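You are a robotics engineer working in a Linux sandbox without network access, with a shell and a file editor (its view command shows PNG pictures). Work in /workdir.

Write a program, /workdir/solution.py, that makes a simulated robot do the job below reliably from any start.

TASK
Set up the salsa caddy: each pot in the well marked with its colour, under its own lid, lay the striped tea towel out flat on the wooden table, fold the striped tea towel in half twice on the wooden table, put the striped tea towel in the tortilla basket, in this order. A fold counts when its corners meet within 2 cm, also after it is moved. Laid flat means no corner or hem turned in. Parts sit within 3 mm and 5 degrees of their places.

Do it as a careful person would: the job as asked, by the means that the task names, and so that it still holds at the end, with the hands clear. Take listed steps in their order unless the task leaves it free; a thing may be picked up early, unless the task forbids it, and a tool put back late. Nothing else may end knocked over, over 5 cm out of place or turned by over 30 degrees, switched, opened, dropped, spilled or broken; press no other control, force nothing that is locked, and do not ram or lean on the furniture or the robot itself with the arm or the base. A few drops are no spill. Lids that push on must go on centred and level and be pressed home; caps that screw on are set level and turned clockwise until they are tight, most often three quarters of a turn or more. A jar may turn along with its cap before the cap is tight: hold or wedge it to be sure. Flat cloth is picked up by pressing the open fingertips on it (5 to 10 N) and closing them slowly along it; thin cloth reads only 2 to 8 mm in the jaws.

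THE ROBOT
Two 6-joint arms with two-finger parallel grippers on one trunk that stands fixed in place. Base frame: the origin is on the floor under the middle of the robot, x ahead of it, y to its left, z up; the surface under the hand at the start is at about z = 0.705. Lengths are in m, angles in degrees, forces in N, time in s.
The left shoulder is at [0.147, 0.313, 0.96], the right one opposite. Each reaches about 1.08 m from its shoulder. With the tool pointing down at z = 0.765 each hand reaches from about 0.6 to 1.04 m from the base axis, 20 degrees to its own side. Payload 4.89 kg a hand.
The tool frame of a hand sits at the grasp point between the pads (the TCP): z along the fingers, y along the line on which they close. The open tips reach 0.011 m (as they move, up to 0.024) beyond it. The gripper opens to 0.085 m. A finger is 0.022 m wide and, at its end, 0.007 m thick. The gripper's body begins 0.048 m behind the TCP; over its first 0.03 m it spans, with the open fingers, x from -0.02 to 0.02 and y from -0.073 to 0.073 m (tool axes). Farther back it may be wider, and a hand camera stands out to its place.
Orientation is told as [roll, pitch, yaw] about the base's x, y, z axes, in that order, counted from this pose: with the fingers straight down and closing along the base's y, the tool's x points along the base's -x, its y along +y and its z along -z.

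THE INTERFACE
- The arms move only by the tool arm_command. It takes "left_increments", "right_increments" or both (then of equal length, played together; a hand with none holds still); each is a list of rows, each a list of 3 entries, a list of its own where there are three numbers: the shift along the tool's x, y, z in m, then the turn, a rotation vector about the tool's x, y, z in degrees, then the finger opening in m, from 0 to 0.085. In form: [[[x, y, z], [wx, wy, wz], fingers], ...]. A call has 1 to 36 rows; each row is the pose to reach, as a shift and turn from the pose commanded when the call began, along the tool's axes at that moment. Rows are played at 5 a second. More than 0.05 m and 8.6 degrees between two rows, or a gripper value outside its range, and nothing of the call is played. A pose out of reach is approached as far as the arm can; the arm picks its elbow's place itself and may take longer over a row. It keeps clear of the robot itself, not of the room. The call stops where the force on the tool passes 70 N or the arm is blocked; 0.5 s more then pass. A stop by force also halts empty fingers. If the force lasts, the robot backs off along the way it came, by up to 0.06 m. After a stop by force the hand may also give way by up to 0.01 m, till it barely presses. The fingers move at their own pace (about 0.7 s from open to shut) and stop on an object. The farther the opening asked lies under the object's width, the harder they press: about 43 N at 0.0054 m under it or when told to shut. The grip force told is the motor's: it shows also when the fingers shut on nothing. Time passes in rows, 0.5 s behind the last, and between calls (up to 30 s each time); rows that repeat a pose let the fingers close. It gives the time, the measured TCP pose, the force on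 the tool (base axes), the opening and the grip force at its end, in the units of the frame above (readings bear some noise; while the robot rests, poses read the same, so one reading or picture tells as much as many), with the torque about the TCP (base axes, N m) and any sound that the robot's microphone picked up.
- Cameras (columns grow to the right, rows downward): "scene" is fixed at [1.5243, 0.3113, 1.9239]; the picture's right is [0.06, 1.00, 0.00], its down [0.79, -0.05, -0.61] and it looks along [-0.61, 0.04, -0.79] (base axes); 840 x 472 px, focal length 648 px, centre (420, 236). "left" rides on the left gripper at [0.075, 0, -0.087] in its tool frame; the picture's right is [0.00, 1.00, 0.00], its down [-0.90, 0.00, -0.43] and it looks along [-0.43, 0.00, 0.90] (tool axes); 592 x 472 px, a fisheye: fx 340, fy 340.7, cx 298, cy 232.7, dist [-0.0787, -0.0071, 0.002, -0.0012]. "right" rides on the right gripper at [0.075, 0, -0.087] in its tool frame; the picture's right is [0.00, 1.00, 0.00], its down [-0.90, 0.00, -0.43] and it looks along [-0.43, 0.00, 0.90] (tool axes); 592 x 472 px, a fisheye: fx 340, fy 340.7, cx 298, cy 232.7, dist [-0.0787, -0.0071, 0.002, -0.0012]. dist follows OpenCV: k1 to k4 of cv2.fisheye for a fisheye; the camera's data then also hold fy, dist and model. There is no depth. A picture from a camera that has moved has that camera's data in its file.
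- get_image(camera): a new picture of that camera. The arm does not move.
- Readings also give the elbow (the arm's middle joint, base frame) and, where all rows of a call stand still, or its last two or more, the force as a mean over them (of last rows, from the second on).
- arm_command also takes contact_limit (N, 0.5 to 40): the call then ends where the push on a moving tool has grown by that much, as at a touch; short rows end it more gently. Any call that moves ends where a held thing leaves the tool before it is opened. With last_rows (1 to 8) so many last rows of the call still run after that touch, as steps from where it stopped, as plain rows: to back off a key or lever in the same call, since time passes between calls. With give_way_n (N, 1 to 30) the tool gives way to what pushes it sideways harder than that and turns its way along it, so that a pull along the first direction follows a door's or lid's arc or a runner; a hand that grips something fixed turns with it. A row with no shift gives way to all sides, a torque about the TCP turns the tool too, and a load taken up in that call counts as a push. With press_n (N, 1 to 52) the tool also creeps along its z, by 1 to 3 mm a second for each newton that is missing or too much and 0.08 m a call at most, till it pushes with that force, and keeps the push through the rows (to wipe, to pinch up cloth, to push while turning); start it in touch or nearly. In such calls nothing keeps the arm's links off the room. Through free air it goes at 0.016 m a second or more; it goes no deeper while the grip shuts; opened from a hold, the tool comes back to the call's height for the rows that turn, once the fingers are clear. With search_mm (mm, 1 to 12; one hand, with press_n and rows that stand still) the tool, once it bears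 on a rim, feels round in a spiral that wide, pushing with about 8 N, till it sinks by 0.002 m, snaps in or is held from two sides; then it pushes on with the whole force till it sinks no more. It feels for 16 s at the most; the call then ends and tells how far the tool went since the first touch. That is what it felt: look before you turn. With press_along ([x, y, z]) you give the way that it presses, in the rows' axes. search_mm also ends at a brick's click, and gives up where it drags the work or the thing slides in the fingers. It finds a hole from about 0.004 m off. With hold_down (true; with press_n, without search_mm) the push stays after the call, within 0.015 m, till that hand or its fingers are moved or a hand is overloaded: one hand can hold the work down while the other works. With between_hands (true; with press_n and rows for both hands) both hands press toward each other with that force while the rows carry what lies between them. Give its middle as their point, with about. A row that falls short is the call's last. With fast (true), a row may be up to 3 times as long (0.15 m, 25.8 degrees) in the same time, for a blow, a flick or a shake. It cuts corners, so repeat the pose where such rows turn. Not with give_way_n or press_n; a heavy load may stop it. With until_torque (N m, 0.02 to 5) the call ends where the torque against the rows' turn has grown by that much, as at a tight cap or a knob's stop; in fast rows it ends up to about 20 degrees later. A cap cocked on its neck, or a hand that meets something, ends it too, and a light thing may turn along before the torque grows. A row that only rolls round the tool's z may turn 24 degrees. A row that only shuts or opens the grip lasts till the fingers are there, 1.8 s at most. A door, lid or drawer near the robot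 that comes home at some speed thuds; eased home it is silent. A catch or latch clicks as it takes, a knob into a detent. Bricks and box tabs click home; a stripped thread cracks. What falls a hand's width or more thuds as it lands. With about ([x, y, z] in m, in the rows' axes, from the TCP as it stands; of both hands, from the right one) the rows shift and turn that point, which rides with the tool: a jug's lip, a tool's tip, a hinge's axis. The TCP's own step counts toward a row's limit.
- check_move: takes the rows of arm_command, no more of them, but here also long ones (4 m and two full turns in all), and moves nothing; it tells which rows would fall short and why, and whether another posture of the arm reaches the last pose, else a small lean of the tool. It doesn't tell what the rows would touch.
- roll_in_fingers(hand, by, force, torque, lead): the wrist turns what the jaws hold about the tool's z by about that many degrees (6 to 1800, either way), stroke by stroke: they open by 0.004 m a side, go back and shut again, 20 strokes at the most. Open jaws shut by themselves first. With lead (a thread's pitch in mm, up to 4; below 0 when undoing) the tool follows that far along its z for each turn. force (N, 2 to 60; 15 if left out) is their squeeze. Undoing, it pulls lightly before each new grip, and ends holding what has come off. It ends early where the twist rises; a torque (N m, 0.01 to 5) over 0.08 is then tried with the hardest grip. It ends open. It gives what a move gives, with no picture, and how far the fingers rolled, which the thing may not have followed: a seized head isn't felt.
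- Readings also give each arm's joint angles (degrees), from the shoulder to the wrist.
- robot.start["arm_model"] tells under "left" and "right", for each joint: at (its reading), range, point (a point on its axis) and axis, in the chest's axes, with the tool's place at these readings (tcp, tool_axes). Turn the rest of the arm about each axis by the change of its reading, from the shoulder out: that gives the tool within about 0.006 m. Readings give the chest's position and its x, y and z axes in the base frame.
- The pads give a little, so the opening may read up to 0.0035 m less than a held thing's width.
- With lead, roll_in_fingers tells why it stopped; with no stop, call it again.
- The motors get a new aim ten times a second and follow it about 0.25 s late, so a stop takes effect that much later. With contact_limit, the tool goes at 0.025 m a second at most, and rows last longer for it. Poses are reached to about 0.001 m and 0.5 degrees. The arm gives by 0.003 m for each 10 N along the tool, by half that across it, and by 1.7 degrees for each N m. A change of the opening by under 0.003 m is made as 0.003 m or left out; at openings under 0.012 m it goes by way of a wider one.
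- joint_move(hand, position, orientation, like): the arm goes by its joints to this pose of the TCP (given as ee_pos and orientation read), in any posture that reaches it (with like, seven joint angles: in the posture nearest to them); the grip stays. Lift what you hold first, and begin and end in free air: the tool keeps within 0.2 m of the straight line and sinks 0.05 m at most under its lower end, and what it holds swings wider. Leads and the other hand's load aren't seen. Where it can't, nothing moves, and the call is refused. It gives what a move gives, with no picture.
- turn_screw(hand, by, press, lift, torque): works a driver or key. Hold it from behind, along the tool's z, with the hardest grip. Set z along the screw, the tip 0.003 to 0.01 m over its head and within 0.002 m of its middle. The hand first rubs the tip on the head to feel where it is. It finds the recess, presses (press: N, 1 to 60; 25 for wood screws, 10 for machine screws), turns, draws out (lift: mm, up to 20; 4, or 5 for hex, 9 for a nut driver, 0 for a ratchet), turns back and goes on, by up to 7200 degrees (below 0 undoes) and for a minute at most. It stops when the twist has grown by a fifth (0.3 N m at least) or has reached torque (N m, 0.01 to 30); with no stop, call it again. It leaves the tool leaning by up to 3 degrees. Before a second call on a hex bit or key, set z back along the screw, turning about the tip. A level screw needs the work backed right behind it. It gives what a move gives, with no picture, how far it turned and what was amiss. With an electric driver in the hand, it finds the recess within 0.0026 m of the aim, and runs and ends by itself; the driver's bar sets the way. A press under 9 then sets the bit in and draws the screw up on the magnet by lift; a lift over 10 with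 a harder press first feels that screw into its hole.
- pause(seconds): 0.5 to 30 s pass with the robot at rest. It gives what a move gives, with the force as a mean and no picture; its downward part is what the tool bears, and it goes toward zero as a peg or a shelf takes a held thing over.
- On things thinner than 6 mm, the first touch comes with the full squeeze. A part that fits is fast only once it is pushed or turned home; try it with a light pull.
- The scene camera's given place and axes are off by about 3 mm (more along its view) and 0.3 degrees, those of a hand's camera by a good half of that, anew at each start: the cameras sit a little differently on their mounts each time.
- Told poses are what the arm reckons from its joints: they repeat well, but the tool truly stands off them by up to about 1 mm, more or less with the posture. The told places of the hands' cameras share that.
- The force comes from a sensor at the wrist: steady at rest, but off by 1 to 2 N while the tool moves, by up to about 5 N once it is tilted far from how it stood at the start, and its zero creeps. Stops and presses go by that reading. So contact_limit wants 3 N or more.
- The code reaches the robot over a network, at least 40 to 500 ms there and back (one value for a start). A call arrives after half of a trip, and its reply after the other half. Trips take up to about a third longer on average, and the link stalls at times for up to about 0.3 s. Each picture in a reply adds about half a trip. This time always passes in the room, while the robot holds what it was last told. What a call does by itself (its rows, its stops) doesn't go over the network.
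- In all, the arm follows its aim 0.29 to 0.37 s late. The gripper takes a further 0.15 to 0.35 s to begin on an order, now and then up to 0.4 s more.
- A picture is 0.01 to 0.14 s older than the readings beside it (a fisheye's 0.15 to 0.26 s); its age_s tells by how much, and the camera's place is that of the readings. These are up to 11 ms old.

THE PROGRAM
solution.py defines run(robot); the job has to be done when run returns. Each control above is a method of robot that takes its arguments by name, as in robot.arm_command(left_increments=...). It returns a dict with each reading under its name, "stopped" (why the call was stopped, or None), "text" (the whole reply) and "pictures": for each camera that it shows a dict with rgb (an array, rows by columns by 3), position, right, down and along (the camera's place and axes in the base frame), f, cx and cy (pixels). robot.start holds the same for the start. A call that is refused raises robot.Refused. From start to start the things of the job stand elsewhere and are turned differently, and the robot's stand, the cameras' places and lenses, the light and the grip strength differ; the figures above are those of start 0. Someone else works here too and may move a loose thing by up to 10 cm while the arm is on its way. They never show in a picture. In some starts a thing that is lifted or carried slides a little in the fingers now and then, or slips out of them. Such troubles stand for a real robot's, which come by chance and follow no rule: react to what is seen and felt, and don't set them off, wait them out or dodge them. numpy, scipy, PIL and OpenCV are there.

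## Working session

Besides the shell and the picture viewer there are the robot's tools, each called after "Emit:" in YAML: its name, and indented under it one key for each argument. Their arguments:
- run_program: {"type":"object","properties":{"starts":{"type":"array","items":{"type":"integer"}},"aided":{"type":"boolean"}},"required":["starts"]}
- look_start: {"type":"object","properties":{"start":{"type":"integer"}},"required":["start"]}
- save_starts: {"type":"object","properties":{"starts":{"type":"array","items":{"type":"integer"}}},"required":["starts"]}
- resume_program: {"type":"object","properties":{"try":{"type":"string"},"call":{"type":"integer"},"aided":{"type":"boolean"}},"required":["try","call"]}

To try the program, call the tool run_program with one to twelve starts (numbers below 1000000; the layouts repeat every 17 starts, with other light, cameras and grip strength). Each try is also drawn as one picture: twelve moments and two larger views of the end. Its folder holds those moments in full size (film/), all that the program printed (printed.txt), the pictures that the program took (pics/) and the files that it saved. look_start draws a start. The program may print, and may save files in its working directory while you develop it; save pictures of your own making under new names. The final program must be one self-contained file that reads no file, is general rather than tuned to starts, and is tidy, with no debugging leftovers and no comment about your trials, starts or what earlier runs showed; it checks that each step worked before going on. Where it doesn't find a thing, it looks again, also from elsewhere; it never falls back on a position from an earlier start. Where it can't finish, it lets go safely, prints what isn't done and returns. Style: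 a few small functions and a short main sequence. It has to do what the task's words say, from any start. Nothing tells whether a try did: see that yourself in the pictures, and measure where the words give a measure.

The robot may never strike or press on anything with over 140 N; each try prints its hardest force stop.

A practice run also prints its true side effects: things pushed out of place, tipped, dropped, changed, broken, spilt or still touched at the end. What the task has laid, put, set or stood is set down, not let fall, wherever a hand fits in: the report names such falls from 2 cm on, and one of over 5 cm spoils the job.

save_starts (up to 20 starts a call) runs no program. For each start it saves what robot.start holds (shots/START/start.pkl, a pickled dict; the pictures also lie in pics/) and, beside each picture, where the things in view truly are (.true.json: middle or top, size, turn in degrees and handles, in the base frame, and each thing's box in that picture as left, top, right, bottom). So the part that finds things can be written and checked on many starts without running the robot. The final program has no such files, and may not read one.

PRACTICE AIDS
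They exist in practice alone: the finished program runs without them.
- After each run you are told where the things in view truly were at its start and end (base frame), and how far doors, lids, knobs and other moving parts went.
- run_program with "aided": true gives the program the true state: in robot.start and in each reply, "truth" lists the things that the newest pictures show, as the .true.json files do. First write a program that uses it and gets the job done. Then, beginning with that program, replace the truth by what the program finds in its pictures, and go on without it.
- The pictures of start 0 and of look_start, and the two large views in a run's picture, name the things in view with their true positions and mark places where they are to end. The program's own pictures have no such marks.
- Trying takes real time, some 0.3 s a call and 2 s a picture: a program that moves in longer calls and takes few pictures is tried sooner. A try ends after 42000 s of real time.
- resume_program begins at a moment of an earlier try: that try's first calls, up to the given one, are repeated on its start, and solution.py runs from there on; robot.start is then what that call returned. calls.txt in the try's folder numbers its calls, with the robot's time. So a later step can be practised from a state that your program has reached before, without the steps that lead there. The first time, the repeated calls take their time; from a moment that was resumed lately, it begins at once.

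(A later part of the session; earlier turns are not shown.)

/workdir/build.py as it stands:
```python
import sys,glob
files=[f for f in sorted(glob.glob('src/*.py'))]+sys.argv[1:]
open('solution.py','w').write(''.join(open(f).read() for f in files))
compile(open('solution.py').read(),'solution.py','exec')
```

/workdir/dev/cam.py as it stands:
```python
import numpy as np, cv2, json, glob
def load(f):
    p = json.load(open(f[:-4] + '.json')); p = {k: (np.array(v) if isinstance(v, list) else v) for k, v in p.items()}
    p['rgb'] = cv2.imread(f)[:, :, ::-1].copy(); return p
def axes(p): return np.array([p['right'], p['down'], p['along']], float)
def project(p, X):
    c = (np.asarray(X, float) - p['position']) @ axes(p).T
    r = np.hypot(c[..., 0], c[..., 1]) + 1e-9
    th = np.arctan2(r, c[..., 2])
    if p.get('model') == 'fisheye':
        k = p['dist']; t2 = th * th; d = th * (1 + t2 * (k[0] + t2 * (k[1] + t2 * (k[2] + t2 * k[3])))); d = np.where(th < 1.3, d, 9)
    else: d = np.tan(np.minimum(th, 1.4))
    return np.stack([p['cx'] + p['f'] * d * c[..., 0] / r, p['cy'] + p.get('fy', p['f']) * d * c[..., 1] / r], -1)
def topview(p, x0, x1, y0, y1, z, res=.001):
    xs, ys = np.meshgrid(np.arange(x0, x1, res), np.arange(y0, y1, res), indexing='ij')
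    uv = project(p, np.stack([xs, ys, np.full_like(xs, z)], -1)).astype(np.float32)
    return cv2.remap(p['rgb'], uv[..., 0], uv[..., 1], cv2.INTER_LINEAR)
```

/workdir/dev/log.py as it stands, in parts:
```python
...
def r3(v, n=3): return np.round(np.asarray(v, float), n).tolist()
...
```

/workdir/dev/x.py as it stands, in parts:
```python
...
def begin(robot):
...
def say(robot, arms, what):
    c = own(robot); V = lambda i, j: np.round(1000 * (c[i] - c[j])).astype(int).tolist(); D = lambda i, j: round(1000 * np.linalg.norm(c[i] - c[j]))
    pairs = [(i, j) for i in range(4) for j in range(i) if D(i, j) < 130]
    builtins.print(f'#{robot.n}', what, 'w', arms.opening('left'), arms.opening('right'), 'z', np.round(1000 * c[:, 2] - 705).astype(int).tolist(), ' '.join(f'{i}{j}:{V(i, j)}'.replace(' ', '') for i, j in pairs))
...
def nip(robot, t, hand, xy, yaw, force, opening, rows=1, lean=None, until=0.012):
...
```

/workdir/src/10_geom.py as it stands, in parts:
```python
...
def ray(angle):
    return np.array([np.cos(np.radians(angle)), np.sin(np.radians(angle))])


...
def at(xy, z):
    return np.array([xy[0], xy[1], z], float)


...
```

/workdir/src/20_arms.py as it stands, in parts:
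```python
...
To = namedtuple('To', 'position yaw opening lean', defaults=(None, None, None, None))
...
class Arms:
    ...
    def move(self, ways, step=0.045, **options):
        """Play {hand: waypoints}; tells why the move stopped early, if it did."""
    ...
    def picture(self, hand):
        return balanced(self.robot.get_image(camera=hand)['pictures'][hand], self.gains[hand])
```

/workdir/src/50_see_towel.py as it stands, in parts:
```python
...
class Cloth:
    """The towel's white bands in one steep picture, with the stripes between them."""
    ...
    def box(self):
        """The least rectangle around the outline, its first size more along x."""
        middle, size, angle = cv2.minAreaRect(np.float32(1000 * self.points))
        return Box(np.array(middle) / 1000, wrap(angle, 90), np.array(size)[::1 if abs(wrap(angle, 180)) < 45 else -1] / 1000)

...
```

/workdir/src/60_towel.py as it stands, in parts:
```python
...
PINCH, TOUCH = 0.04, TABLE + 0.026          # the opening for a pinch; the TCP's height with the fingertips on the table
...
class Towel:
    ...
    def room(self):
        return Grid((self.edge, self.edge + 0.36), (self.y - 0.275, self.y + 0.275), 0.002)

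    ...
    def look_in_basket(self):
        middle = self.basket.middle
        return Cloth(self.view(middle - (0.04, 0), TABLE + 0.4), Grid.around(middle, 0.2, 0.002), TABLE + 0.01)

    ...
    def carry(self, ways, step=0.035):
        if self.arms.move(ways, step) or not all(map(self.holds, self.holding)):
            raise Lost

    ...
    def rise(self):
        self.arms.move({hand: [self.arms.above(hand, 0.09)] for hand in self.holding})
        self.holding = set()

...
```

```bash
cd /workdir && cat src/50_see_towel.py && cat dev/x.py dev/e20.py dev/e24.py dev/log.py dev/cfg.py dev/full.py
```

```text
# ---------------------------------------------------------------- seeing the towel and its surroundings

LONG, WIDE = 0.434, 0.303
BASKET, BASKET_RIM = np.array([0.214, 0.278]), TABLE + 0.036
Box = namedtuple('Box', 'middle angle size')       # a level rectangle; size is along the angle and across it
Tip = namedtuple('Tip', 'point inward along across flaw bulk')
Tip.__doc__ = """A tip of the outline with its ways into the cloth. The flaw is under 1 for a flat corner of the towel;
the bulk is the share of its surroundings that the cloth covers."""
Hem = namedtuple('Hem', 'right left side')         # side is 1 if the cloth lies toward the robot


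def warmth(rgb):
    """About 0 for white, 0.5 to 1 for wood, more for the stripes."""
    return ndimage.gaussian_filter(np.log(rgb[..., 0] / rgb[..., 2]), 0.6)


def corners_of(box):
    return box.middle + (np.array([(-1, -1), (1, -1), (1, 1), (-1, 1)]) * box.size / 2) @ [ray(box.angle), ray(box.angle + 90)]


def find_table_edge(picture):
    """The x at which the bright, warm table top begins."""
    x, y, _ = picture['position']
    grid = Grid((x - 0.135, x + 0.05), (y - 0.2, y + 0.2), 0.001)
    rgb, seen = sample(picture, grid.points(TABLE))
    wood = warmth(rgb) + np.log(rgb[..., 0])
    steps = np.median((wood[6:] - wood[:-6]) * seen[:-6], 1)
    return grid.xy[3 + steps.argmax(), 0, 0] if steps.max() > 0.25 else None


def find_basket(picture, near):
    """The basket's opening, which is yellower than all around it, or None."""
    grid, best = Grid.around((0, 0), 0.3, 0.003), (0.05, None)
    inner, outer = (tuple(np.rint(size[::-1] / grid.cell).astype(int) | 1) for size in (BASKET, BASKET + 0.06))
    for angle in np.arange(-36, 37, 1.5):
        xy = near + grid.xy @ np.array([ray(angle), ray(angle + 90)])
        rgb, seen = sample(picture, np.dstack([xy, np.full(xy.shape[:2], BASKET_RIM)]))
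        yellow = np.log(rgb[..., 1] ** 2 / rgb[..., 0] / rgb[..., 2])
        yellow = np.clip(yellow - np.median(yellow[seen]), -0.05, 0.25) * seen
        score = 2.5 * (cv2.blur(yellow, inner) - cv2.blur(yellow, outer))
        if score.max() > best[0]:
            best = score.max(), Box(xy[np.unravel_index(score.argmax(), score.shape)], angle, BASKET)
    return best[1]


class Cloth:
    """The towel's white bands in one steep picture, with the stripes between them."""

    def __init__(self, picture, grid, z=TABLE + 0.002):
        rgb, seen = sample(picture, grid.points(z))
        self.grid, self.warm = grid, warmth(rgb)
        self.white = self.white_bands(rgb, seen)
        body = ndimage.binary_fill_holes(grid.morph(self.white, cv2.MORPH_CLOSE, 0.022))
        self.mask = body & grid.morph(biggest(grid.morph(body, cv2.MORPH_OPEN, 0.016)), cv2.MORPH_DILATE, 0.014)
        self.points, self.depth = grid.xy[self.mask], grid.depth(self.mask)
        self.area = len(self.points) * grid.cell ** 2
        rows, columns = np.gradient(grid.blur(self.warm, 0.002))
        self.grain = -(rows + 1j * columns) ** 2 * (self.depth > 0.004)      # twice the stripes' direction
        self.lay = np.arctan2(grid.blur(self.grain.imag, 0.01), grid.blur(self.grain.real, 0.01))
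        self.white_depth = grid.depth(self.white & self.mask)

    def white_bands(self, rgb, seen):
        """Grow the surely white up to sharp edges; glare fades softly into the wood and so stays out."""
        grid, blue = self.grid, rgb[..., 2]
        ground = ndimage.grey_closing(self.warm, size=2 * [int(0.07 / grid.cell)])
        sure = seen & (ground - self.warm > 0.5) & (blue > 1.25 * np.median(blue[seen]))
        sure &= biggest(grid.morph(grid.morph(sure, cv2.MORPH_CLOSE, 0.022), cv2.MORPH_OPEN, 0.02))
        if not sure.any():
            return sure
        excess, dim = self.warm - np.median(self.warm[sure]), blue / np.median(blue[sure])
        beside_edge = grid.morph(ndimage.gaussian_gradient_magnitude(self.warm, 1) > 0.07, cv2.MORPH_DILATE, 0.012)
        seeds = np.where(sure & beside_edge & (np.abs(excess) < 0.07), 1, 2 * (~seen | (np.abs(excess - 0.1) > 0.32) | (dim < 0.45)))
        image = np.uint8(np.clip(np.dstack([60 + 200 * excess, 100 * dim, 0 * dim]), 0, 255))
        labels = cv2.watershed(np.pad(image, ((1, 1), (1, 1), (0, 0))), np.pad(seeds.astype(np.int32), 1))[1:-1, 1:-1]
        return (labels == 1) | (labels < 0) & (excess < 0.35)

    def inside(self, xy):
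        return self.grid.read(self.depth, xy)

    def tips(self):
        hull = cv2.approxPolyDP(cv2.convexHull(np.float32(1000 * self.points)), 6, True)[:, 0].astype(float) / 1000
        return [self.tip_at(point) for point in hull]

    def tip_at(self, point):
        """One of the towel's corners has two straight edges that meet squarely, one of them along the stripes."""
        distance = np.linalg.norm(self.grid.xy - point, axis=-1)
        inward, bulk = unit(self.grid.xy[self.mask & (distance < 0.05)].mean(0) - point), self.mask[distance < 0.05].mean()
        grain = self.grain[distance < 0.08].sum()
        rim = self.grid.xy[self.mask & self.white & (self.depth < self.grid.cell) & (distance > 0.02) & (distance < 0.08)]
        edges = [rim[side * (rim - point) @ ray(heading(inward) + 90) > 0] for side in (1, -1)]
        if min(map(len, edges)) < 10:
            return Tip(point, inward, inward, inward, 9.0, bulk)
        ways, normals = np.array([np.linalg.svd(edge - edge.mean(0))[2] for edge in edges]).swapaxes(0, 1)
        apex = np.linalg.lstsq(normals, [edge.mean(0) @ normal for edge, normal in zip(edges, normals)], rcond=None)[0]
        along, across = sorted((way * np.sign(way @ inward) for way in ways), key=lambda way: abs(wrap(2 * heading(way) - np.degrees(np.angle(grain)))))
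        flaw = max(np.linalg.norm(self.points - apex, axis=1).min() / 0.008, abs(along @ across) / 0.25,
                   max(np.std(edge @ normal) for edge, normal in zip(edges, normals)) / 0.0027,
                   abs(wrap(2 * heading(along) - np.degrees(np.angle(grain)))) / 25)
        return Tip(apex if flaw < 2 else point, inward, along, across, flaw, bulk)

    def pinch_spot(self, point, angles, margin):
        """The place nearest to a point where both fingertips rest on cloth, and the line along which they close."""
        spots = Grid.around(point, 0.09, 0.002).xy.reshape(-1, 2)
        best = (np.inf, None, None)
        for angle in angles:
            tips = np.array(list(product((-0.0235, 0, 0.0235), (-0.008, 0.008)))) @ [ray(angle), ray(angle + 90)]
            cost = np.linalg.norm(spots - point, axis=1) + 5 * np.maximum(margin - self.inside(spots[:, None] + tips).min(1), 0)
            best = min(best, (cost.min(), spots[cost.argmin()], angle), key=lambda choice: choice[0])
        return best[1:]

    def stripes(self, xy, reach=0.04):
        """The heading of the stripes about a point."""
        return np.degrees(np.angle(self.grain[np.linalg.norm(self.grid.xy - xy, axis=-1) < reach].sum())) / 2

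    def parallel(self, angle):
        """1 where the stripes run at this heading, -1 where they run across it."""
        return np.cos(self.lay - np.radians(2 * angle))

    def long_bands(self):
        """The middle lines, from right to left, of the white bands that show for nearly the towel's length."""
        across, along = np.moveaxis(Grid((-0.24, 0.24), (-0.3, 0.3), 0.003).xy[..., None], 2, 0)
        runs, bands = [], []
        for angle, bend in product(range(30, 151, 3), (-0.5, 0, 0.5)):
            xy = self.points.mean(0) + along * ray(angle) + (across + bend * along ** 2) * ray(angle + 90)
            inside = self.grid.read(np.minimum(1000 * self.white_depth - 1.5, self.parallel(angle) - 0.3), xy) > 0
            labels, _ = ndimage.label(inside, [[0, 0, 0], [1, 1, 1], [0, 0, 0]])
            runs += [xy[run][0] for run in ndimage.find_objects(labels) if run[1].stop - run[1].start > 112]
        for run in sorted(runs, key=len, reverse=True):
            if all(np.linalg.norm(band - run[len(run) // 2], axis=1).min() > 0.025 for band in bands):
                shifts = np.outer(np.linspace(-0.016, 0.016, 17), ray(heading(run[-1] - run[0]) + 90))
                middle = shifts[self.grid.read(self.white_depth, run[:, None] + shifts).argmax(1)]
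                bands.append(run + ndimage.median_filter(middle, (21, 1)))
        return bands

    def long_hems(self):
        """Where to pinch the long hems that lie on top, the best first: in their outermost white band, near its ends."""
        hems, tips = [], self.tips()
        for band in self.long_bands():
            angle = heading(band[-1] - band[0])
            across, neighbour = ray(angle + 90), (self.parallel(angle) > 0.6) & (self.white_depth > 0.009)
            beside = [self.grid.read(neighbour, band + np.array([0.04, 0.05])[:, None, None] * side * across).max(0).mean() for side in (1, -1)]
            if min(beside) > 0.3 or max(beside) < 0.45:
                continue
            side, spots, merit = np.sign(beside[0] - beside[1]), [], 0.003 * len(band)
            for end, inward in ((band[0], ray(angle)), (band[-1], -ray(angle))):
                spot = end + 0.03 * inward - 0.014 * side * across
                tip = min(tips, key=lambda tip: np.linalg.norm(tip.point - end))
                if np.linalg.norm(tip.point - end) < 0.06:
                    spot += inward * min((tip.point - end) @ inward, 0)
                    merit += 0.03 * (2 - min(tip.flaw, 2))
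                spots.append(self.pinch_spot(spot, [angle], 0.004)[0])
            hems.append((merit, Hem(*spots, side)))
        return [hem for _, hem in sorted(hems, key=lambda pair: -pair[0])]

    def box(self):
        """The least rectangle around the outline, its first size more along x."""
        middle, size, angle = cv2.minAreaRect(np.float32(1000 * self.points))
        return Box(np.array(middle) / 1000, wrap(angle, 90), np.array(size)[::1 if abs(wrap(angle, 180)) < 45 else -1] / 1000)

    def corners(self):
        """The tips nearest to the corners of the box."""
        return [self.tip_at(self.points[np.linalg.norm(self.points - xy, axis=1).argmin()]) for xy in corners_of(self.box())]

    def unevenness(self):
        """Under 1 if the towel lies flat: it has its full size, and no corner or hem is turned in."""
        corners = self.corners()
        a, b, c, d = (corner.point for corner in corners)
        sides = np.linalg.norm([b - a, c - d, d - a, c - b], axis=1)
        return max(*(corner.flaw for corner in corners), *np.abs(sides - (WIDE, WIDE, LONG, LONG)) / 0.016,
                   (1 - self.area / WIDE / LONG) / 0.04)

    def measures(self, size):
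        """Whether the outline is a well filled rectangle of about this size."""
        found = self.box().size if self.area else np.zeros(2)
        return np.abs(found - size - (0, 0.008)).max() < 0.022 and self.area > 0.9 * found.prod()

    def dog_ears(self):
        """The corners of the box that a towel which otherwise lies flat leaves bare."""
        if not self.measures((WIDE, LONG)):
            return []
        return [xy for xy, tip in zip(corners_of(self.box()), self.corners())
                if tip.flaw > 1.15 and 0.007 < np.linalg.norm(self.points - xy, axis=1).min() < 0.04]

    def halving_line(self, angle, inset):
        """Two points, near its ends, of the line that runs at about an angle and halves the cloth."""
        axes = np.array([ray(angle), ray(angle + 90)])
        along, across = axes @ self.points.T
        core = along[np.abs(across - across.mean()) < 0.04]
        return np.array([(end, (np.max(section) + np.min(section)) / 2) for end in (core.min() + inset, core.max() - inset)
                         for section in [across[np.abs(along - end) < 0.022]]]) @ axes

    def toward_orange_hem(self):
        """Of the flat towel's long hems one is orange and so not in the mask; the white bands lie more to that side."""
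        way = ray(self.box().angle)
        return way * np.sign(way @ (self.grid.xy[self.mask & self.white].mean(0) - self.points.mean(0)))

# helpers for resumed experiments
colour_gains = lambda picture: np.ones(3)
def begin(robot):
    robot.start.setdefault('pictures', {}); [robot.start['pictures'].setdefault(h, None) for h in SIDE]
    robot = Logged(robot); arms = Arms(robot)
    if not robot.things('wooden table') or not robot.things('striped tea towel'): robot.get_image(camera='scene')
    tx, ty, _ = robot.things('wooden table')[0]['top']
    t = Towel(arms, Caddy({'red': np.array([tx - .346 + .14, ty + .256 + .33])}, ray(0)))
    for b in robot.things('tortilla basket'):
        if 'top' in b: t.basket = Box(np.array(b['top'][:2]), b['yaw'] + 90, BASKET)
    return robot, arms, t
def own(robot): return np.array(robot.things('striped tea towel')[0]['own_corners'])
def say(robot, arms, what):
    c = own(robot); V = lambda i, j: np.round(1000 * (c[i] - c[j])).astype(int).tolist(); D = lambda i, j: round(1000 * np.linalg.norm(c[i] - c[j]))
    pairs = [(i, j) for i in range(4) for j in range(i) if D(i, j) < 130]
    builtins.print(f'#{robot.n}', what, 'w', arms.opening('left'), arms.opening('right'), 'z', np.round(1000 * c[:, 2] - 705).astype(int).tolist(), ' '.join(f'{i}{j}:{V(i, j)}'.replace(' ', '') for i, j in pairs))
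def pair(middle, angle, half, z=None, lean=0):
    return {hand: To((lambda xy: xy if z is None else at(xy, z))(np.add(middle, side * half * ray(angle))), angle, None, side * lean * at(ray(angle + 90), 0)) for hand, side in SIDE.items()}
def ways(*pairs): return {hand: [p[hand] for p in pairs] for hand in SIDE}
def land(robot, t, middle, angle, half, length, x, lean=0, push=0.035):
    arms, high = t.arms, TOUCH + length + 0.035
    t.carry(ways(pair(middle, angle, half, high, lean)), 0.025); say(robot, arms, 'hang')
    back = (max(t.edge - 0.05, 0.3), t.y)
    t.carry(ways(*[pair(middle + (back - middle) * k / 4, angle + (90 - angle) * k / 4, half, high, lean) for k in range(1, 5)], pair(back, 90, half, TOUCH + 0.07, lean)), 0.025); say(robot, arms, 'beyond')
    t.carry(ways(pair((t.edge + 0.03, t.y), 90, half, TOUCH + 0.03, lean), pair((t.edge + x - 0.025, t.y), 90, half, TOUCH + 0.025, lean), pair((t.edge + x, t.y), 90, half, TOUCH + 0.008, lean)), 0.02); say(robot, arms, 'drawn')
    arms.move({hand: [To(opening=0.02)] for hand in SIDE})
    arms.move(ways(pair((t.edge + x + push, t.y), 90, half, TOUCH + 0.008, lean)), step=0.012)
    t.rise(); say(robot, arms, 'released')
def nip(robot, t, hand, xy, yaw, force, opening, rows=1, lean=None, until=0.012):
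    arms = t.arms; M = lambda *w, **k: arms.move({hand: list(w)}, **k)
    M(*[To(at(xy, TOUCH + r), yaw, opening, lean) for r in (0.08, 0.02)])
    M(arms.above(hand, -0.03), step=0.005, contact_limit=4)
    M(*[To()] * (2 + int(force > 12) * 4), press_n=force); z = arms.position(hand)[2]; f = arms.force(hand)[2]
    M(*[To(opening=o) for o in np.linspace(opening, until, rows + 1)[1:]], press_n=force); w = arms.opening(hand); f2 = arms.force(hand)[2]
    M(arms.above(hand, 0.003 + 0.0003 * max(force - 8, 0))._replace(opening=0))
    M(arms.above(hand, 0.04), step=0.015)
    say(robot, arms, f'F{force} o{opening} rows{rows} z{z} f{f},{f2} w{w}')
def unnip(t, hand, opening):
    arms = t.arms; M = lambda *w, **k: arms.move({hand: list(w)}, **k)
    M(arms.above(hand, -0.04), step=0.015); M(To(), To(opening=opening), To(), press_n=3); M(arms.above(hand, 0.06))
def run(robot):
    robot, arms, t = begin(robot)
    c = own(robot)[:, :2]; near, far = sorted([(c[0] + c[1]) / 2, (c[2] + c[3]) / 2], key=lambda p: p[0])
    middle, angle, half = (near + far) / 2, heading(far - near), np.linalg.norm(far - near) / 2 - 0.017
    t.pinch(pair(middle, angle, half)); say(robot, arms, 'pinched')
    land(robot, t, middle, angle, half, LONG / 2, 0.245)
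    t.look()
def run(robot):
    robot, arms, t = begin(robot)
    c = own(robot)[:, :2]; a, b = (c[0] + c[1]) / 2, (c[2] + c[3]) / 2
    way = ray(heading(b - a) - 90); hem = (a + b) / 2; angle = heading(way); side = at(ray(angle + 90), 0)
    nip(robot, t, 'left', hem + (LONG / 2 - 0.02) * way, angle, 8, 0.06, lean=20 * side)
    arms.move({'left': [arms.above('left', -0.025)]})
    arms.move({'right': [To(at(hem - 0.03 * way, TOUCH + 0.08), angle, 0.06, -20 * side)]}); arms.picture('right')
    R = lambda *w, **k: arms.move({'right': list(w)}, **k)
    for d in (0.09, 0.05, 0.015):
        R(To(at(hem + d * way, TOUCH + 0.03), angle, 0.05, -20 * side))
        R(arms.above('right', -0.04), step=0.005, contact_limit=4)
        R(To(opening=0.012), press_n=5); R(arms.above('right', 0.003)._replace(opening=0)); R(arms.above('right', 0.015)); say(robot, arms, f'zip {d}')
        if d > 0.02: R(arms.above('right', -0.012)); R(To(opening=0.03))
    middle = hem + (LONG / 2 - 0.005) / 2 * way; t.holding = set(SIDE)
    land(robot, t, middle, angle, (LONG / 2 - 0.035) / 2, WIDE / 2, 0.2, 20)
    t.look()


import builtins, os, time
START = int(os.getcwd().split('start')[-1].split('_')[0]) if 'start' in os.getcwd().split('/')[-1] else -1
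def print(*a):
    with open('log.txt', 'a') as f: builtins.print(*a, file=f)
def r3(v, n=3): return np.round(np.asarray(v, float), n).tolist()
LIMIT = 3600
class TimeUp(Exception): pass
class Logged:
    def __init__(s, r): s.r = r; s.start = r.start; s.Refused = r.Refused; s.truth = {}; s.n = 0; s.last = None; s.t0 = time.time(); s.keep(r.start)
    def keep(s, r):
        if 'truth' in r: s.truth = r['truth']
    def things(s, n): return [t for t in s.truth if t['name'] == n]
    def tell(s):
        for t in s.things('striped tea towel'):
            line = f"   TOWEL {t['own_corners']} open {t['lies_open']} top {t['top_z']}".replace(', ', ',')
            if line != s.last: print(line); s.last = line
    def __getattr__(s, name):
        def call(**k):
            if time.time() - s.t0 > LIMIT: raise TimeUp
            r = getattr(s.r, name)(**k); s.n += 1; s.keep(r)
            if name == 'get_image':
                print(f"#{s.n} PIC {k['camera']}")
                if 'truth' in r:
                    import json; json.dump(r['truth'], open(f'truth{s.n:03d}.json', 'w'))
            else:
                for h in SIDE:
                    if h + '_increments' in k or name != 'arm_command':
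                        o = {a: b for a, b in k.items() if 'incr' not in a}
                        print(f"#{s.n} t={r['t']:.0f}/{time.time()-s.t0:.0f} {h[0]} {r[h+'_ee_pos']} o={r[h+'_orientation']} F={r[h+'_ft_force']} w={r[h+'_opening']} g={r[h+'_grasp_force']} {o or ''} {(r['stopped'] or '')[:150]}".replace(', ', ','))
            s.text = r.get('text'); s.tell()
            return r
        return call

LIMIT = 6600
TOWEL_ONLY = lambda s: s % 2 == 1

# dev wrapper: logs every call, reports truth at the checks; TOWEL_ONLY starts skip the pots
_run = run
def towel_truth(robot): return (robot.things('striped tea towel') or [None])[0]
def gaps(robot):
    t = towel_truth(robot)
    if not t: return None
    c = np.array(t['own_corners']); d = lambda i, j: round(1000 * np.linalg.norm(c[i] - c[j]))
    return [d(0, 3), d(1, 2), d(0, 1), d(2, 3), d(0, 2), d(1, 3)]
def run(robot):
    global print
    robot = Logged(robot); plain = print
    def print(*a):
        plain(*a)
        if a and a[0] in ('FOLDED', 'FOLDED stow'):
            g = gaps(robot); plain('   GAPS', g)
            if g: builtins.print(f"#{robot.n} {str(a[1])[5:8] if a[0] == 'FOLDED' else 'stow'} {max(g[:2]) if a[1] == 'fold_lengthwise' else max(g)}", end='; ')
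        if a and str(a[0]).startswith(('Stopped', 'The job')): builtins.print(*a)
    if TOWEL_ONLY(START): Salsa.set_up = Salsa.survey
    try: _run(robot)
    except TimeUp: builtins.print('TIME UP at', robot.n)
```

```bash
cd /workdir && ls runs; cat t21.py; cat t20.py; cat dev/logs.py; tail -45 runs/025*/calls.txt; cat runs/025*/printed.txt | tail -30
```

```text
002_start0
003_start0
003_start11
003_start7
004_start0
004_start1
004_start11
004_start14
004_start16
004_start8
005_start11
006_start0
006_start1
006_start10
006_start11
006_start12
006_start13
006_start14
006_start16
006_start2
006_start5
006_start7
006_start8
007_start0
007_start1
007_start10
007_start11
007_start13
007_start14
007_start2
007_start5
007_start7
007_start8
008_start20
008_start21
008_start22
008_start23
008_start26
008_start29
008_start32
008_start33
009_start0
009_start1
009_start11
009_start14
009_start20
009_start21
009_start23
009_start26
009_start29
009_start5
009_start7
009_start8
010_start8
011_start8
012_start8
013_start34
013_start35
013_start36
013_start37
013_start38
013_start39
013_start40
013_start41
013_start43
013_start46
013_start47
013_start49
014_start41
017_start50
017_start51
017_start52
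017_start53
017_start54
017_start55
017_start56
017_start57
017_start58
017_start59
017_start60
017_start61
018_start55
019_start57
020_start39
021_start39
022_start39
023_start39
024_start39
025_start39
"""per fold: openings and corner gaps after each call"""
import sys; sys.path.insert(0,"dev")
from logs import *
import sys
run=sys.argv[1]; what=sys.argv[2]
for s in sys.argv[3:]:
    E=events(run,s)
    for i,(l,p,n) in enumerate(E):
        if l.startswith('FOLDED') and what in l:
            j=i-1
            while not ("'contact_limit': 4" in E[j][0]): j-=1
            n0=E[j][2]; out={}; c=None; cur=n0
            for l2,_,n2 in E[:i]:
                if n2: cur=n2
                if 'TOWEL' in l2: c=np.array(json.loads(l2.split('TOWEL ')[1].split(' open')[0]))
                if cur>=n0:
                    d=out.setdefault(cur,{}); d['c']=c
                    m=re.search(r' ([lr]) \[.*w=([\d.]+)',l2)
                    if m: d[m[1]]=float(m[2])
            D=lambda c,a,b: round(1000*np.linalg.norm(c[a]-c[b]))
            w=out[n0+5]; print(s,n0,'w',w.get('l'),w.get('r'),end=' | ')
            for k in range(n0+4,n0+12):
                if k in out:
                    c=out[k]['c']; print('%d:'%(k-n0),D(c,0,3),D(c,1,2),*((D(c,0,1),D(c,2,3)) if what!='length' else ()),end=' | ')
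            print()
"""sheet of flat / fold1 / fold2 / stow pictures: python3 t20.py RUN starts"""
from v import *
run=sys.argv[1]; ims=[]
for s in sys.argv[2:]:
    E=events(run,s); ex,yc=room(run,s); last=None; row=[]; look=None
    for i,(l,p,n) in enumerate(E):
        if p: last=(p,n)
        if l.startswith('LOOK'): look=last
        if l.startswith('FOLDED'):
            if 'lengthwise' in l:
                if row: ims+=row+[0*row[0]]*(4-len(row))
                row=[top(look[0],truth(run,s,look[1]),ex,yc,f'{s}#{look[1]}',mask=False,X=(-.02,.34),Y=.25)]
            st='stow' in l
            row.append(top(last[0],truth(run,s,last[1]),ex+.33*st,yc+.07*st,f'{s}#{last[1]}',mask=False,X=(-.02,.34),Y=.25))
    if row: ims+=row+[0*row[0]]*(4-len(row))
sheet(ims,8)
import glob,re,json,sys,numpy as np
sys.path.insert(0,'/workdir/dev')
from cam import load
def events(run,s):
    """[(line, picture path or None, call number)]"""
    d=f'/workdir/runs/{run}_start{s}'; P=iter(f for f in sorted(glob.glob(d+'/pics/*.png')) if '/000_' not in f); out=[]
    for l in open(d+'/log.txt'):
        m=re.match(r'#(\d+)',l); out.append((l.rstrip(),next(P) if ' PIC ' in l else None,m and int(m[1])))
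    return out
def pos(l): return np.array(json.loads(re.search(r' [lr] (\[.*?\])',l)[1]))
def truth(run,s,n): return json.load(open(f'/workdir/runs/{run}_start{s}/truth{n:03d}.json'))
62 126.7 s arm_command
63 128.1 s arm_command
64 130.7 s arm_command
65 136.6 s arm_command
66 140.8 s arm_command
67 142.4 s arm_command
68 143.8 s arm_command
69 145.0 s arm_command
70 148.2 s arm_command
71 151.0 s arm_command
72 153.2 s arm_command
73 154.4 s arm_command
74 157.4 s arm_command
75 158.9 s arm_command
76 160.3 s arm_command
77 161.3 s arm_command
78 164.5 s arm_command
79 164.7 s get_image
80 166.2 s arm_command
81 168.7 s arm_command
82 170.5 s arm_command
83 172.0 s arm_command
84 173.0 s arm_command
85 174.0 s arm_command
86 175.4 s arm_command
87 177.2 s arm_command
88 179.7 s arm_command
89 181.3 s arm_command
90 182.8 s arm_command
91 183.8 s arm_command
92 184.8 s arm_command
93 186.4 s arm_command
94 188.0 s arm_command
95 190.5 s arm_command
96 192.6 s arm_command
97 194.2 s arm_command
98 195.2 s arm_command
99 197.5 s arm_command
100 202.1 s arm_command
101 205.9 s arm_command
102 207.5 s arm_command
103 208.9 s arm_command
104 210.1 s arm_command
105 213.4 s arm_command
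106 213.7 s get_image
#6 F8 o0.06 rows1 z0.7273 f9.4,8.0 w0.0109 w 0.0038 0.0848 z [1, 3, 4, 1] 10:[-3,3,2] 32:[-1,-6,-3]
#14 zip 0.09 w 0.0038 0.0035 z [1, 3, 3, 1] 10:[-1,15,2] 32:[-2,-6,-2]
#21 zip 0.05 w 0.0038 0.0035 z [1, 3, 3, 1] 10:[0,22,2] 32:[0,-5,-2]
#28 zip 0.015 w 0.0038 0.0051 z [1, 3, 3, 1] 10:[2,18,2] 32:[6,6,-2]
#29 hang w 0.0038 0.0051 z [97, 121, 101, 96] 10:[0,-4,24] 20:[-4,11,4] 21:[-4,15,-20] 30:[10,2,-1] 31:[10,6,-25] 32:[14,-9,-5]
#30 beyond w 0.0038 0.0048 z [-21, 4, -16, -22] 10:[3,1,25] 20:[-10,-5,5] 21:[-13,-6,-20] 30:[-2,10,-1] 31:[-5,9,-26] 32:[8,15,-6]
#31 drawn w 0.0038 0.0048 z [1, 1, 3, 2] 10:[32,3,0] 20:[-3,-4,2] 21:[-35,-7,2] 30:[-2,3,1] 31:[-34,0,1] 32:[1,7,-1]
#34 released w 0.0198 0.0198 z [1, 1, 4, 2] 10:[32,0,0] 20:[-3,-3,3] 21:[-35,-3,3] 30:[-2,3,1] 31:[-34,3,1] 32:[1,6,-2]
```

```bash
cd /workdir && ls runs/025_start39/pics runs/020_start39/pics runs/022_start39/pics runs/023_start39/pics; python3 t21.py 017 stow 50 52 54 55 57 58 59 60 61; cat runs/022*/printed.txt runs/023*/printed.txt runs/021*/printed.txt runs/020*/printed.txt; cat dev/e22.py dev/e21.py; cat v.py
```

```text
runs/020_start39/pics:
094_left.json
094_left.png

runs/022_start39/pics:
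113_left.json
113_left.png

runs/025_start39/pics:
107_right.json
107_right.png
139_left.json
139_left.png
50 203 w 0.0035 None | 4: 14 21 14 23 | 5: 24 19 40 7 | 6: 24 18 45 12 | 7: 15 29 26 7 | 8: 15 29 27 6 | 9: 22 28 32 6 | 10: 21 29 32 6 | 11: 21 29 32 6 | 
52 289 w 0.0036 None | 4: 8 8 11 8 | 5: 49 9 43 20 | 6: 106 13 125 14 | 7: 35 30 58 4 | 8: 36 30 58 3 | 9: 36 29 58 4 | 10: 36 29 58 4 | 11: 36 29 58 4 | 
55 116 w 0.0035 None | 4: 9 12 11 11 | 5: 27 8 12 36 | 6: 28 15 10 33 | 7: 22 6 4 18 | 8: 22 6 5 17 | 9: 24 6 5 19 | 10: 24 6 5 19 | 11: 24 6 5 19 | 
57 108 w 0.0032 None | 4: 13 94 87 5 | 5: 43 31 48 19 | 6: 45 32 47 19 | 7: 46 4 38 14 | 8: 46 4 38 14 | 9: 46 4 38 14 | 10: 46 4 38 14 | 11: 46 4 38 14 | 
58 228 w 0.0045 None | 4: 10 18 12 3 | 5: 32 36 61 20 | 6: 32 39 63 20 | 7: 16 9 13 12 | 8: 16 9 13 12 | 9: 16 9 13 12 | 10: 16 9 13 12 | 11: 16 9 13 12 | 
59 159 w 0.004 None | 4: 24 24 10 31 | 5: 32 15 10 42 | 6: 31 15 10 40 | 7: 31 10 5 35 | 8: 31 10 5 35 | 9: 31 10 5 35 | 10: 31 10 5 35 | 11: 31 10 5 35 | 
60 258 w 0.0032 None | 4: 12 44 22 15 | 5: 24 49 14 67 | 6: 24 43 18 65 | 7: 14 30 5 26 | 8: 13 30 5 26 | 9: 13 30 4 26 | 10: 13 30 4 26 | 11: 13 30 4 26 | 
61 118 w 0.0037 None | 4: 27 68 10 52 | 5: 38 30 47 21 | 6: 36 41 44 5 | 7: 33 45 61 33 | 8: 33 45 61 32 | 9: 34 44 59 31 | 10: 34 44 59 31 | 11: 34 44 59 31 | 
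#6 pinched w 0.0035 0.0029 z [1, 3, 4, 1] 10:[-5,11,2] 32:[7,7,-3]
#7 hang w 0.0035 0.0029 z [1, 44, 43, 1] 10:[-81,25,43] 20:[-81,36,42] 21:[0,11,-1] 30:[15,105,0] 32:[96,69,-42]
#8 beyond w 0.0032 0.0029 z [-157, -73, -73, -153] 21:[-5,-20,0] 30:[-5,-25,4]
#9 drawn w 0.0038 0.0029 z [7, 1, 2, 2] 21:[-2,-8,1] 30:[-2,-24,-5]
#12 released w 0.0195 0.0195 z [8, 1, 2, 3] 21:[-1,-4,1] 30:[-2,-23,-5]
#6 F20 o0.04 rows1 z0.7298 f19.5,19.2 w0.0109 w 0.0851 0.0029 z [1, 2, 1, 1] 10:[-8,47,1] 32:[15,9,0]
#15 F8 o0.04 rows10 z0.7299 f7.1,7.4 w0.0112 w 0.0851 0.0026 z [1, 1, 16, 1] 10:[-13,21,0] 32:[17,43,-15]
#24 F35 o0.04 rows5 z0.7229 f18.0,28.7 w0.088 w 0.0851 0.0547 z [1, 1, 1, 2] 10:[-12,21,0] 32:[18,17,1]
Traceback (most recent call last):
  File "solution.py", line 1173, in run
    t.pinch(pair(middle, angle, half), force=8); say(robot, arms, 'pinched')
    ~~~~~~~^^^^^^^^^^^^^^^^^^^^^^^^^^^^^^^^^^^^
  File "solution.py", line 851, in pinch
    self.carry({hand: [spot._replace(position=at(spot.position, TOUCH + rise), opening=opening) for rise in (0.13, 0.04)]
    ~~~~~~~~~~^^^^^^^^^^^^^^^^^^^^^^^^^^^^^^^^^^^^^^^^^^^^^^^^^^^^^^^^^^^^^^^^^^^^^^^^^^^^^^^^^^^^^^^^^^^^^^^^^^^^^^^^^^^
  File "solution.py", line 846, in carry
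    raise Lost
<run_path>.Lost
#6 pinched w 0.0029 0.0029 z [4, 1, 1, 1] 
#7 hang w 0.0029 0.0029 z [52, 49, 52, 53] 10:[8,7,-3] 32:[-12,0,1]
#8 beyond w 0.0029 0.0029 z [-130, -132, -129, -129] 10:[-11,7,-2] 32:[0,-11,0]
#9 drawn w 0.0029 0.0029 z [1, 3, 3, 1] 10:[-2,4,2] 32:[1,-8,-2]
#12 released w 0.0195 0.0195 z [1, 3, 3, 1] 10:[-2,4,2] 32:[1,-8,-2]
def run(robot):
    robot, arms, t = begin(robot)
    c = own(robot)[:, :2]; a, b = (c[0] + c[1]) / 2, (c[2] + c[3]) / 2
    for dy, force, opening, rows in ((-0.093, 20, 0.04, 1), (0.093, 8, 0.04, 10), (0, 35, 0.04, 5)):
        nip(robot, t, 'right', (a + b) / 2 + (0.016, dy), 0, force, opening, rows); unnip(t, 'right', opening)
def run(robot):
    robot, arms, t = begin(robot)
    c = own(robot)[:, :2]; a, b = (c[0] + c[1]) / 2, (c[2] + c[3]) / 2
    way = ray(heading(b - a) - 90); near = (a + b) / 2 + 0.016 * way; far = (a + b) / 2 + (LONG / 2 - 0.02) * way
    middle, angle, half = (near + far) / 2, heading(far - near), np.linalg.norm(far - near) / 2
    t.pinch(pair(middle, angle, half, lean=12), force=8); say(robot, arms, 'pinched')
    land(robot, t, middle, angle, half, WIDE / 2, 0.2, 12)
    t.look()
"""python3 v.py run start [first [last]] -> viz/a.png: top-down views of all pictures with mask, truth corners"""
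import sys,glob; sys.path.insert(0,'dev')
from logs import *
exec(''.join(open(f).read() for f in sorted(glob.glob('src/*.py')))); r3=lambda *a:0; print_=print; print=lambda *a:0
import functools,os
_load=load
@functools.lru_cache(None)
def _gains(d,cam): return colour_gains(_load(f'{d}/000_{cam}.png')) if os.path.exists(f'{d}/000_{cam}.png') else np.ones(3)
def load(p): return balanced(_load(p),_gains(os.path.dirname(p),p[:-4].split('_')[-1]))
def top(png,T,ex,yc,label,mask=True,cell=.002,X=(-.02,.42),Y=.33):
    p=load(png); g=Grid((ex+X[0],ex+X[1]-1e-4),(yc-Y,yc+Y-1e-4),cell)
    im=np.ascontiguousarray(np.uint8((sample(p,g.points(TABLE+.002))[0]-1).clip(0,255))[...,::-1]); px=lambda q:tuple(int(round(a)) for a in ((np.array(q[:2])-g.origin)/g.cell)[::-1])
    if mask:
        c=Cloth(p,Grid((ex,ex+.36),(yc-.28,yc+.28),.002))
        for q in c.grid.border(c.mask): cv2.circle(im,px(q),0,(255,0,0))
        if c.area>.003:
            for h in c.long_hems()[:1]: cv2.line(im,px(h.right),px(h.left),(255,0,255),1)
            for k in c.tips():
                if k.flaw<2.5: cv2.putText(im,f'{k.flaw:.1f}',px(k.point+.03*k.inward+(0,-.012)),0,.35,(0,0,0))
    for t in T:
        if 'towel' in t['name']:
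            for k,q in enumerate(t['own_corners']): cv2.putText(im,str(k),px(q),0,.35,(0,90,0)); cv2.circle(im,px(q),1,(0,255,0),-1)
            label+=f" {t['lies_open']}"
    cv2.putText(im,label,(2,11),0,.4,(0,255,255)); return im
def sheet(ims,cols):
    ims=ims+[0*ims[0]]*(-len(ims)%cols); cv2.imwrite('viz/a.png',np.vstack([np.hstack(ims[i:i+cols]) for i in range(0,len(ims),cols)]))
def room(run,s):
    t=[t for t in json.load(open(f'shots/{int(s)%17}/pics/000_scene.true.json'))['things'] if t['name']=='wooden table'][0]['top']; return t[0]-.35,t[1]+.256
def marked(run,s,lo,hi,**k):
    E=events(run,s); ex,yc=room(run,s); out=[]
    for i,(l,p,n) in enumerate(E):
        if p and lo<=n<=hi and load(p)['position'][0]<ex+.3:
            im=top(p,truth(run,s,n),ex,yc,f'{s}#{n}',**k); X=k.get('X',(-.02,.42)); Y=k.get('Y',.33); c=k.get('cell',.002)
            for l2,p2,n2 in E[i+1:]:
                if p2: break
                if "'contact_limit': 4" in l2:
                    q=pos(l2)[:2]; yaw=json.loads(re.search(r'o=(\[.*?\])',l2)[1])[2]
                    cv2.line(im,*[tuple(int(a) for a in ((q+d*.0235*ray(yaw+90)-(ex+X[0],yc-Y))/c)[::-1]) for d in (1,-1)],(0,0,0),2)
                if l2.startswith('LOST'): cv2.putText(im,'LOST',(2,24),0,.4,(0,0,255))
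            out.append(im)
    return out
if __name__=='__main__':
    run=sys.argv[1]; ims=[]
    for a in sys.argv[2:]:
        s,lo,hi=(list(map(int,a.split(':')))+[12,999][len(a.split(':'))-1:])[:3]
        ims+=marked(run,s,lo,hi,X=(-.02,.38),Y=.28)
    sheet(ims,7)ls: cannot access 'runs/023_start39/pics': No such file or directory
```

View /workdir/runs/025_start39/pics/107_right.png

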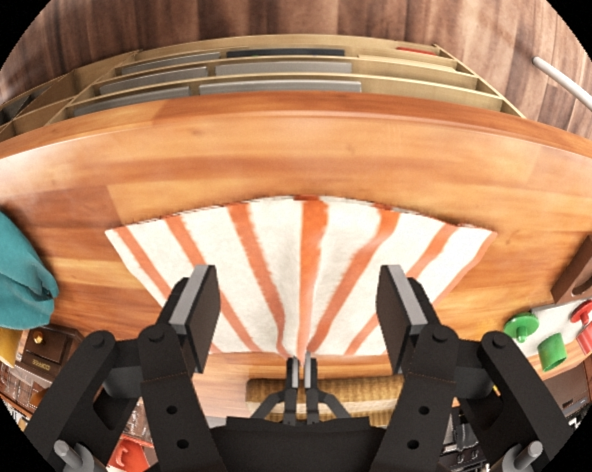

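View /workdir/runs/020_start39/pics/094_left.png

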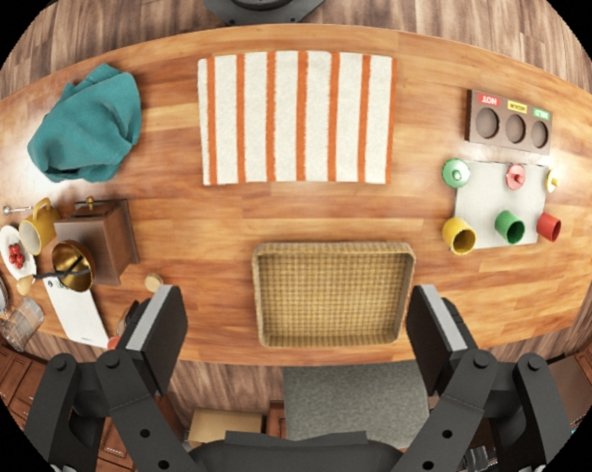

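```bash
cd /workdir && python3 -c "
import cv2
a=cv2.imread('runs/025_start39/pics/107_right.png')[180:260,95:505]
cv2.imwrite('viz/a.png',cv2.resize(a,None,fx=3.5,fy=3.5,interpolation=cv2.INTER_CUBIC))"; tail -8 runs/020_start39/calls.txt; grep -n "" runs/013_start39/calls.txt | sed -n 55,60p
```

```text
64 130.7 s arm_command
65 136.6 s arm_command
66 140.8 s arm_command
67 142.4 s arm_command
68 143.8 s arm_command
69 145.0 s arm_command
70 148.2 s arm_command
71 148.4 s get_image
55:55 111.6 s arm_command
56:56 112.8 s arm_command
57:57 115.6 s arm_command
58:58 115.8 s get_image
59:59 120.5 s arm_command
60:60 120.7 s get_image
```

View /workdir/viz/a.png

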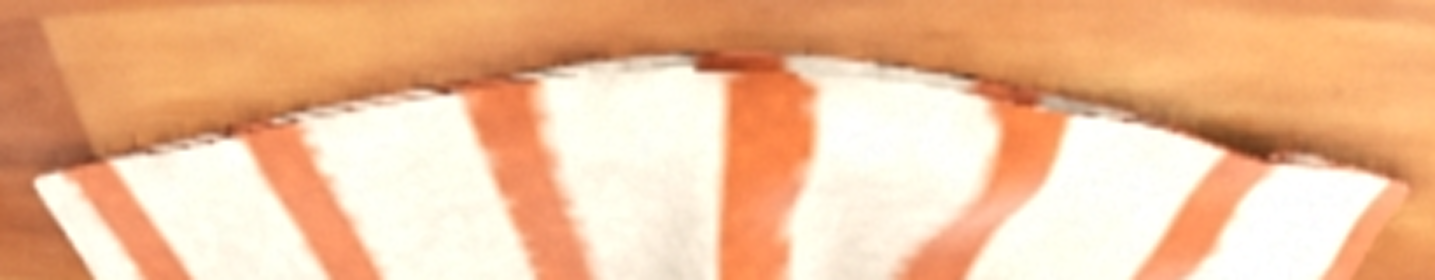

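```bash
cd /workdir && cat > dev/e25.py <<'E'
def slide_in(robot, t, xy, yaw):
    arms, b = t.arms, t.basket; way = ray(b.angle)
    P = lambda d, rise: To(at(b.middle + d * way, TOUCH + rise), yaw + b.angle)
    t.holding = {'left'}
    t.carry({'left': [P(-0.15, 0.045)]}, 0.02); say(robot, arms, 'before')
    t.carry({'left': [P(-0.04, 0.05), P(0.02, 0.04)]}, 0.02); say(robot, arms, 'over')
    t.carry({'left': [P(0.075, 0.02)]}, 0.015); say(robot, arms, 'in')
    t.carry({'left': [P(0.078, 0.008)]}, 0.015)
def run(robot):
    robot, arms, t = begin(robot)
    cloth = Cloth(arms.picture('left'), t.room()); box = cloth.box(); say(robot, arms, f'start {r3(box.size)} {t.basket}')
    xy = box.middle + (box.size[0] / 2 - 0.024) * ray(box.angle)
    nip(robot, t, 'left', xy, box.angle, 8, 0.05)
    slide_in(robot, t, xy, 0)
    arms.move({'left': [To(), To(opening=0.05), To()]}, press_n=3); say(robot, arms, 'open')
    t.rise(); say(robot, arms, 'released')
    t.look_in_basket()
E
python3 build.py dev/log.py dev/x.py dev/e25.py
```

```text
(no output)
```

Emit:
resume_program:
  try: "025_start39"
  call: 105
  aided: true

```text
start 39: the program ran to its end; ended at 239 s after 15 calls; force stops 0; side effects: none; picture: runs/026_start39/film.png
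truly, at the start (base frame, m): salsa pot middle [0.668, 0.537, 0.738], turned 88.0 degrees; salsa lid middle [0.574, 0.394, 0.726], turned -50.0 degrees; salsa pot middle [0.686, 0.415, 0.738], turned -78.0 degrees; salsa lid middle [0.568, 0.658, 0.726], turned 167.0 degrees; salsa pot middle [0.668, 0.665, 0.736], turned 127.0 degrees; salsa lid middle [0.57, 0.539, 0.728], turned -133.0 degrees; striped tea towel middle [0.519, 0.18, 0.73], its own corners [[0.504, 0.141, 0.706], [0.494, 0.3, 0.706], [0.535, 0.242, 0.706], [0.531, 0.019, 0.706]], 22% lying open; wooden table top [0.686, -0.136, 0.705], turned 0.0 degrees; tortilla basket top [0.79, 0.19, 0.709], turned -87.0 degrees; salsa caddy middle [0.467, 0.52, 0.717], turned -90.0 degrees; salsa pot board middle [0.635, 0.531, 0.709], turned -87.0 degrees; coffee mill crank middle [0.69, -0.337, 0.903], turned to 0.0 degrees (shut 0.0, open 360.0); tortilla basket middle [0.79, 0.19, 0.725], turned -87.0 degrees
truly, at the end (base frame, m): salsa pot middle [0.668, 0.537, 0.738], turned 88.0 degrees; salsa lid middle [0.574, 0.394, 0.726], turned -50.0 degrees; salsa pot middle [0.686, 0.415, 0.738], turned -78.0 degrees; salsa lid middle [0.568, 0.658, 0.726], turned 167.0 degrees; salsa pot middle [0.668, 0.665, 0.736], turned 127.0 degrees; salsa lid middle [0.57, 0.539, 0.728], turned -133.0 degrees; striped tea towel middle [0.848, 0.178, 0.71], its own corners [[0.761, 0.079, 0.708], [0.787, 0.072, 0.706], [0.783, 0.095, 0.713], [0.76, 0.082, 0.711]], 26% lying open; wooden table top [0.686, -0.136, 0.705], turned 0.0 degrees; coffee mill crank middle [0.69, -0.337, 0.903], turned to 0.0 degrees (shut 0.0, open 360.0); teal gym shorts middle [0.47, -0.283, 0.74], its own corners (two of the hem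, then the upper outer ends) [[0.519, -0.294, 0.706], [0.514, -0.177, 0.706], [0.403, -0.164, 0.71], [0.38, -0.312, 0.707]], the middle of its top edge [0.449, -0.206, 0.706], 18% lying open; coffee mill middle [0.69, -0.27, 0.788], turned -90.0 degrees; coffee mill drawer middle [0.668, -0.27, 0.737], slid to 0.0 (shut 0.0, open 0.075); mug middle [0.644, -0.431, 0.751], turned 150.0 degrees
truly, parts that move: coffee mill crank turns from 0 (shut) to 360 (open) degrees: 0 at the start, 0 to 0 on the way, 0 at the end; coffee mill drawer slides from 0 (shut) to 75 (open) mm: 0 at the start, 0 to 0 on the way, 0 at the end
#1 start [0.139, 0.225] Box(middle=array([0.824, 0.185]), angle=0.0, size=array([0.214, 0.278])) w 0.0851 0.0851 z [1, 1, 4, 2] 10:[32,0,0] 20:[-3,-3,3] 21:[-35,-3,3] 30:[-2,3,1] 31:[-34,3,1] 32:[1,6,-2]
#7 F8 o0.05 rows1 z0.7295 f7.2,9.5 w0.0122 w 0.0019 0.0851 z [2, 1, 7, 6] 10:[30,0,-1] 20:[6,7,5] 21:[-24,7,6] 30:[-2,3,4] 31:[-32,3,5] 32:[-8,-4,-1]
#8 before w 0.0019 0.0851 z [3, 1, 9, 6] 10:[26,2,-2] 20:[18,21,6] 21:[-8,19,8] 30:[-2,3,3] 31:[-28,1,5] 32:[-20,-18,-3]
#9 over w 0.0019 0.0851 z [3, 1, 8, 6] 10:[26,-4,-2] 20:[22,19,5] 21:[-4,23,7] 30:[-1,3,3] 31:[-27,7,5] 32:[-23,-16,-2]
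#10 in w 0.0019 0.0851 z [3, 1, 8, 6] 10:[25,-6,-2] 20:[22,17,5] 21:[-3,23,7] 30:[-2,3,3] 31:[-27,9,5] 32:[-24,-14,-2]
#12 open w 0.0506 0.0851 z [3, 1, 8, 6] 10:[26,-7,-2] 20:[22,16,5] 21:[-4,23,7] 30:[-1,3,3] 31:[-27,10,5] 32:[-23,-13,-2]
#13 released w 0.0509 0.0851 z [3, 1, 8, 6] 10:[26,-7,-2] 20:[22,16,5] 21:[-4,23,7] 30:[-1,3,3] 31:[-27,10,5] 32:[-23,-13,-2]
```

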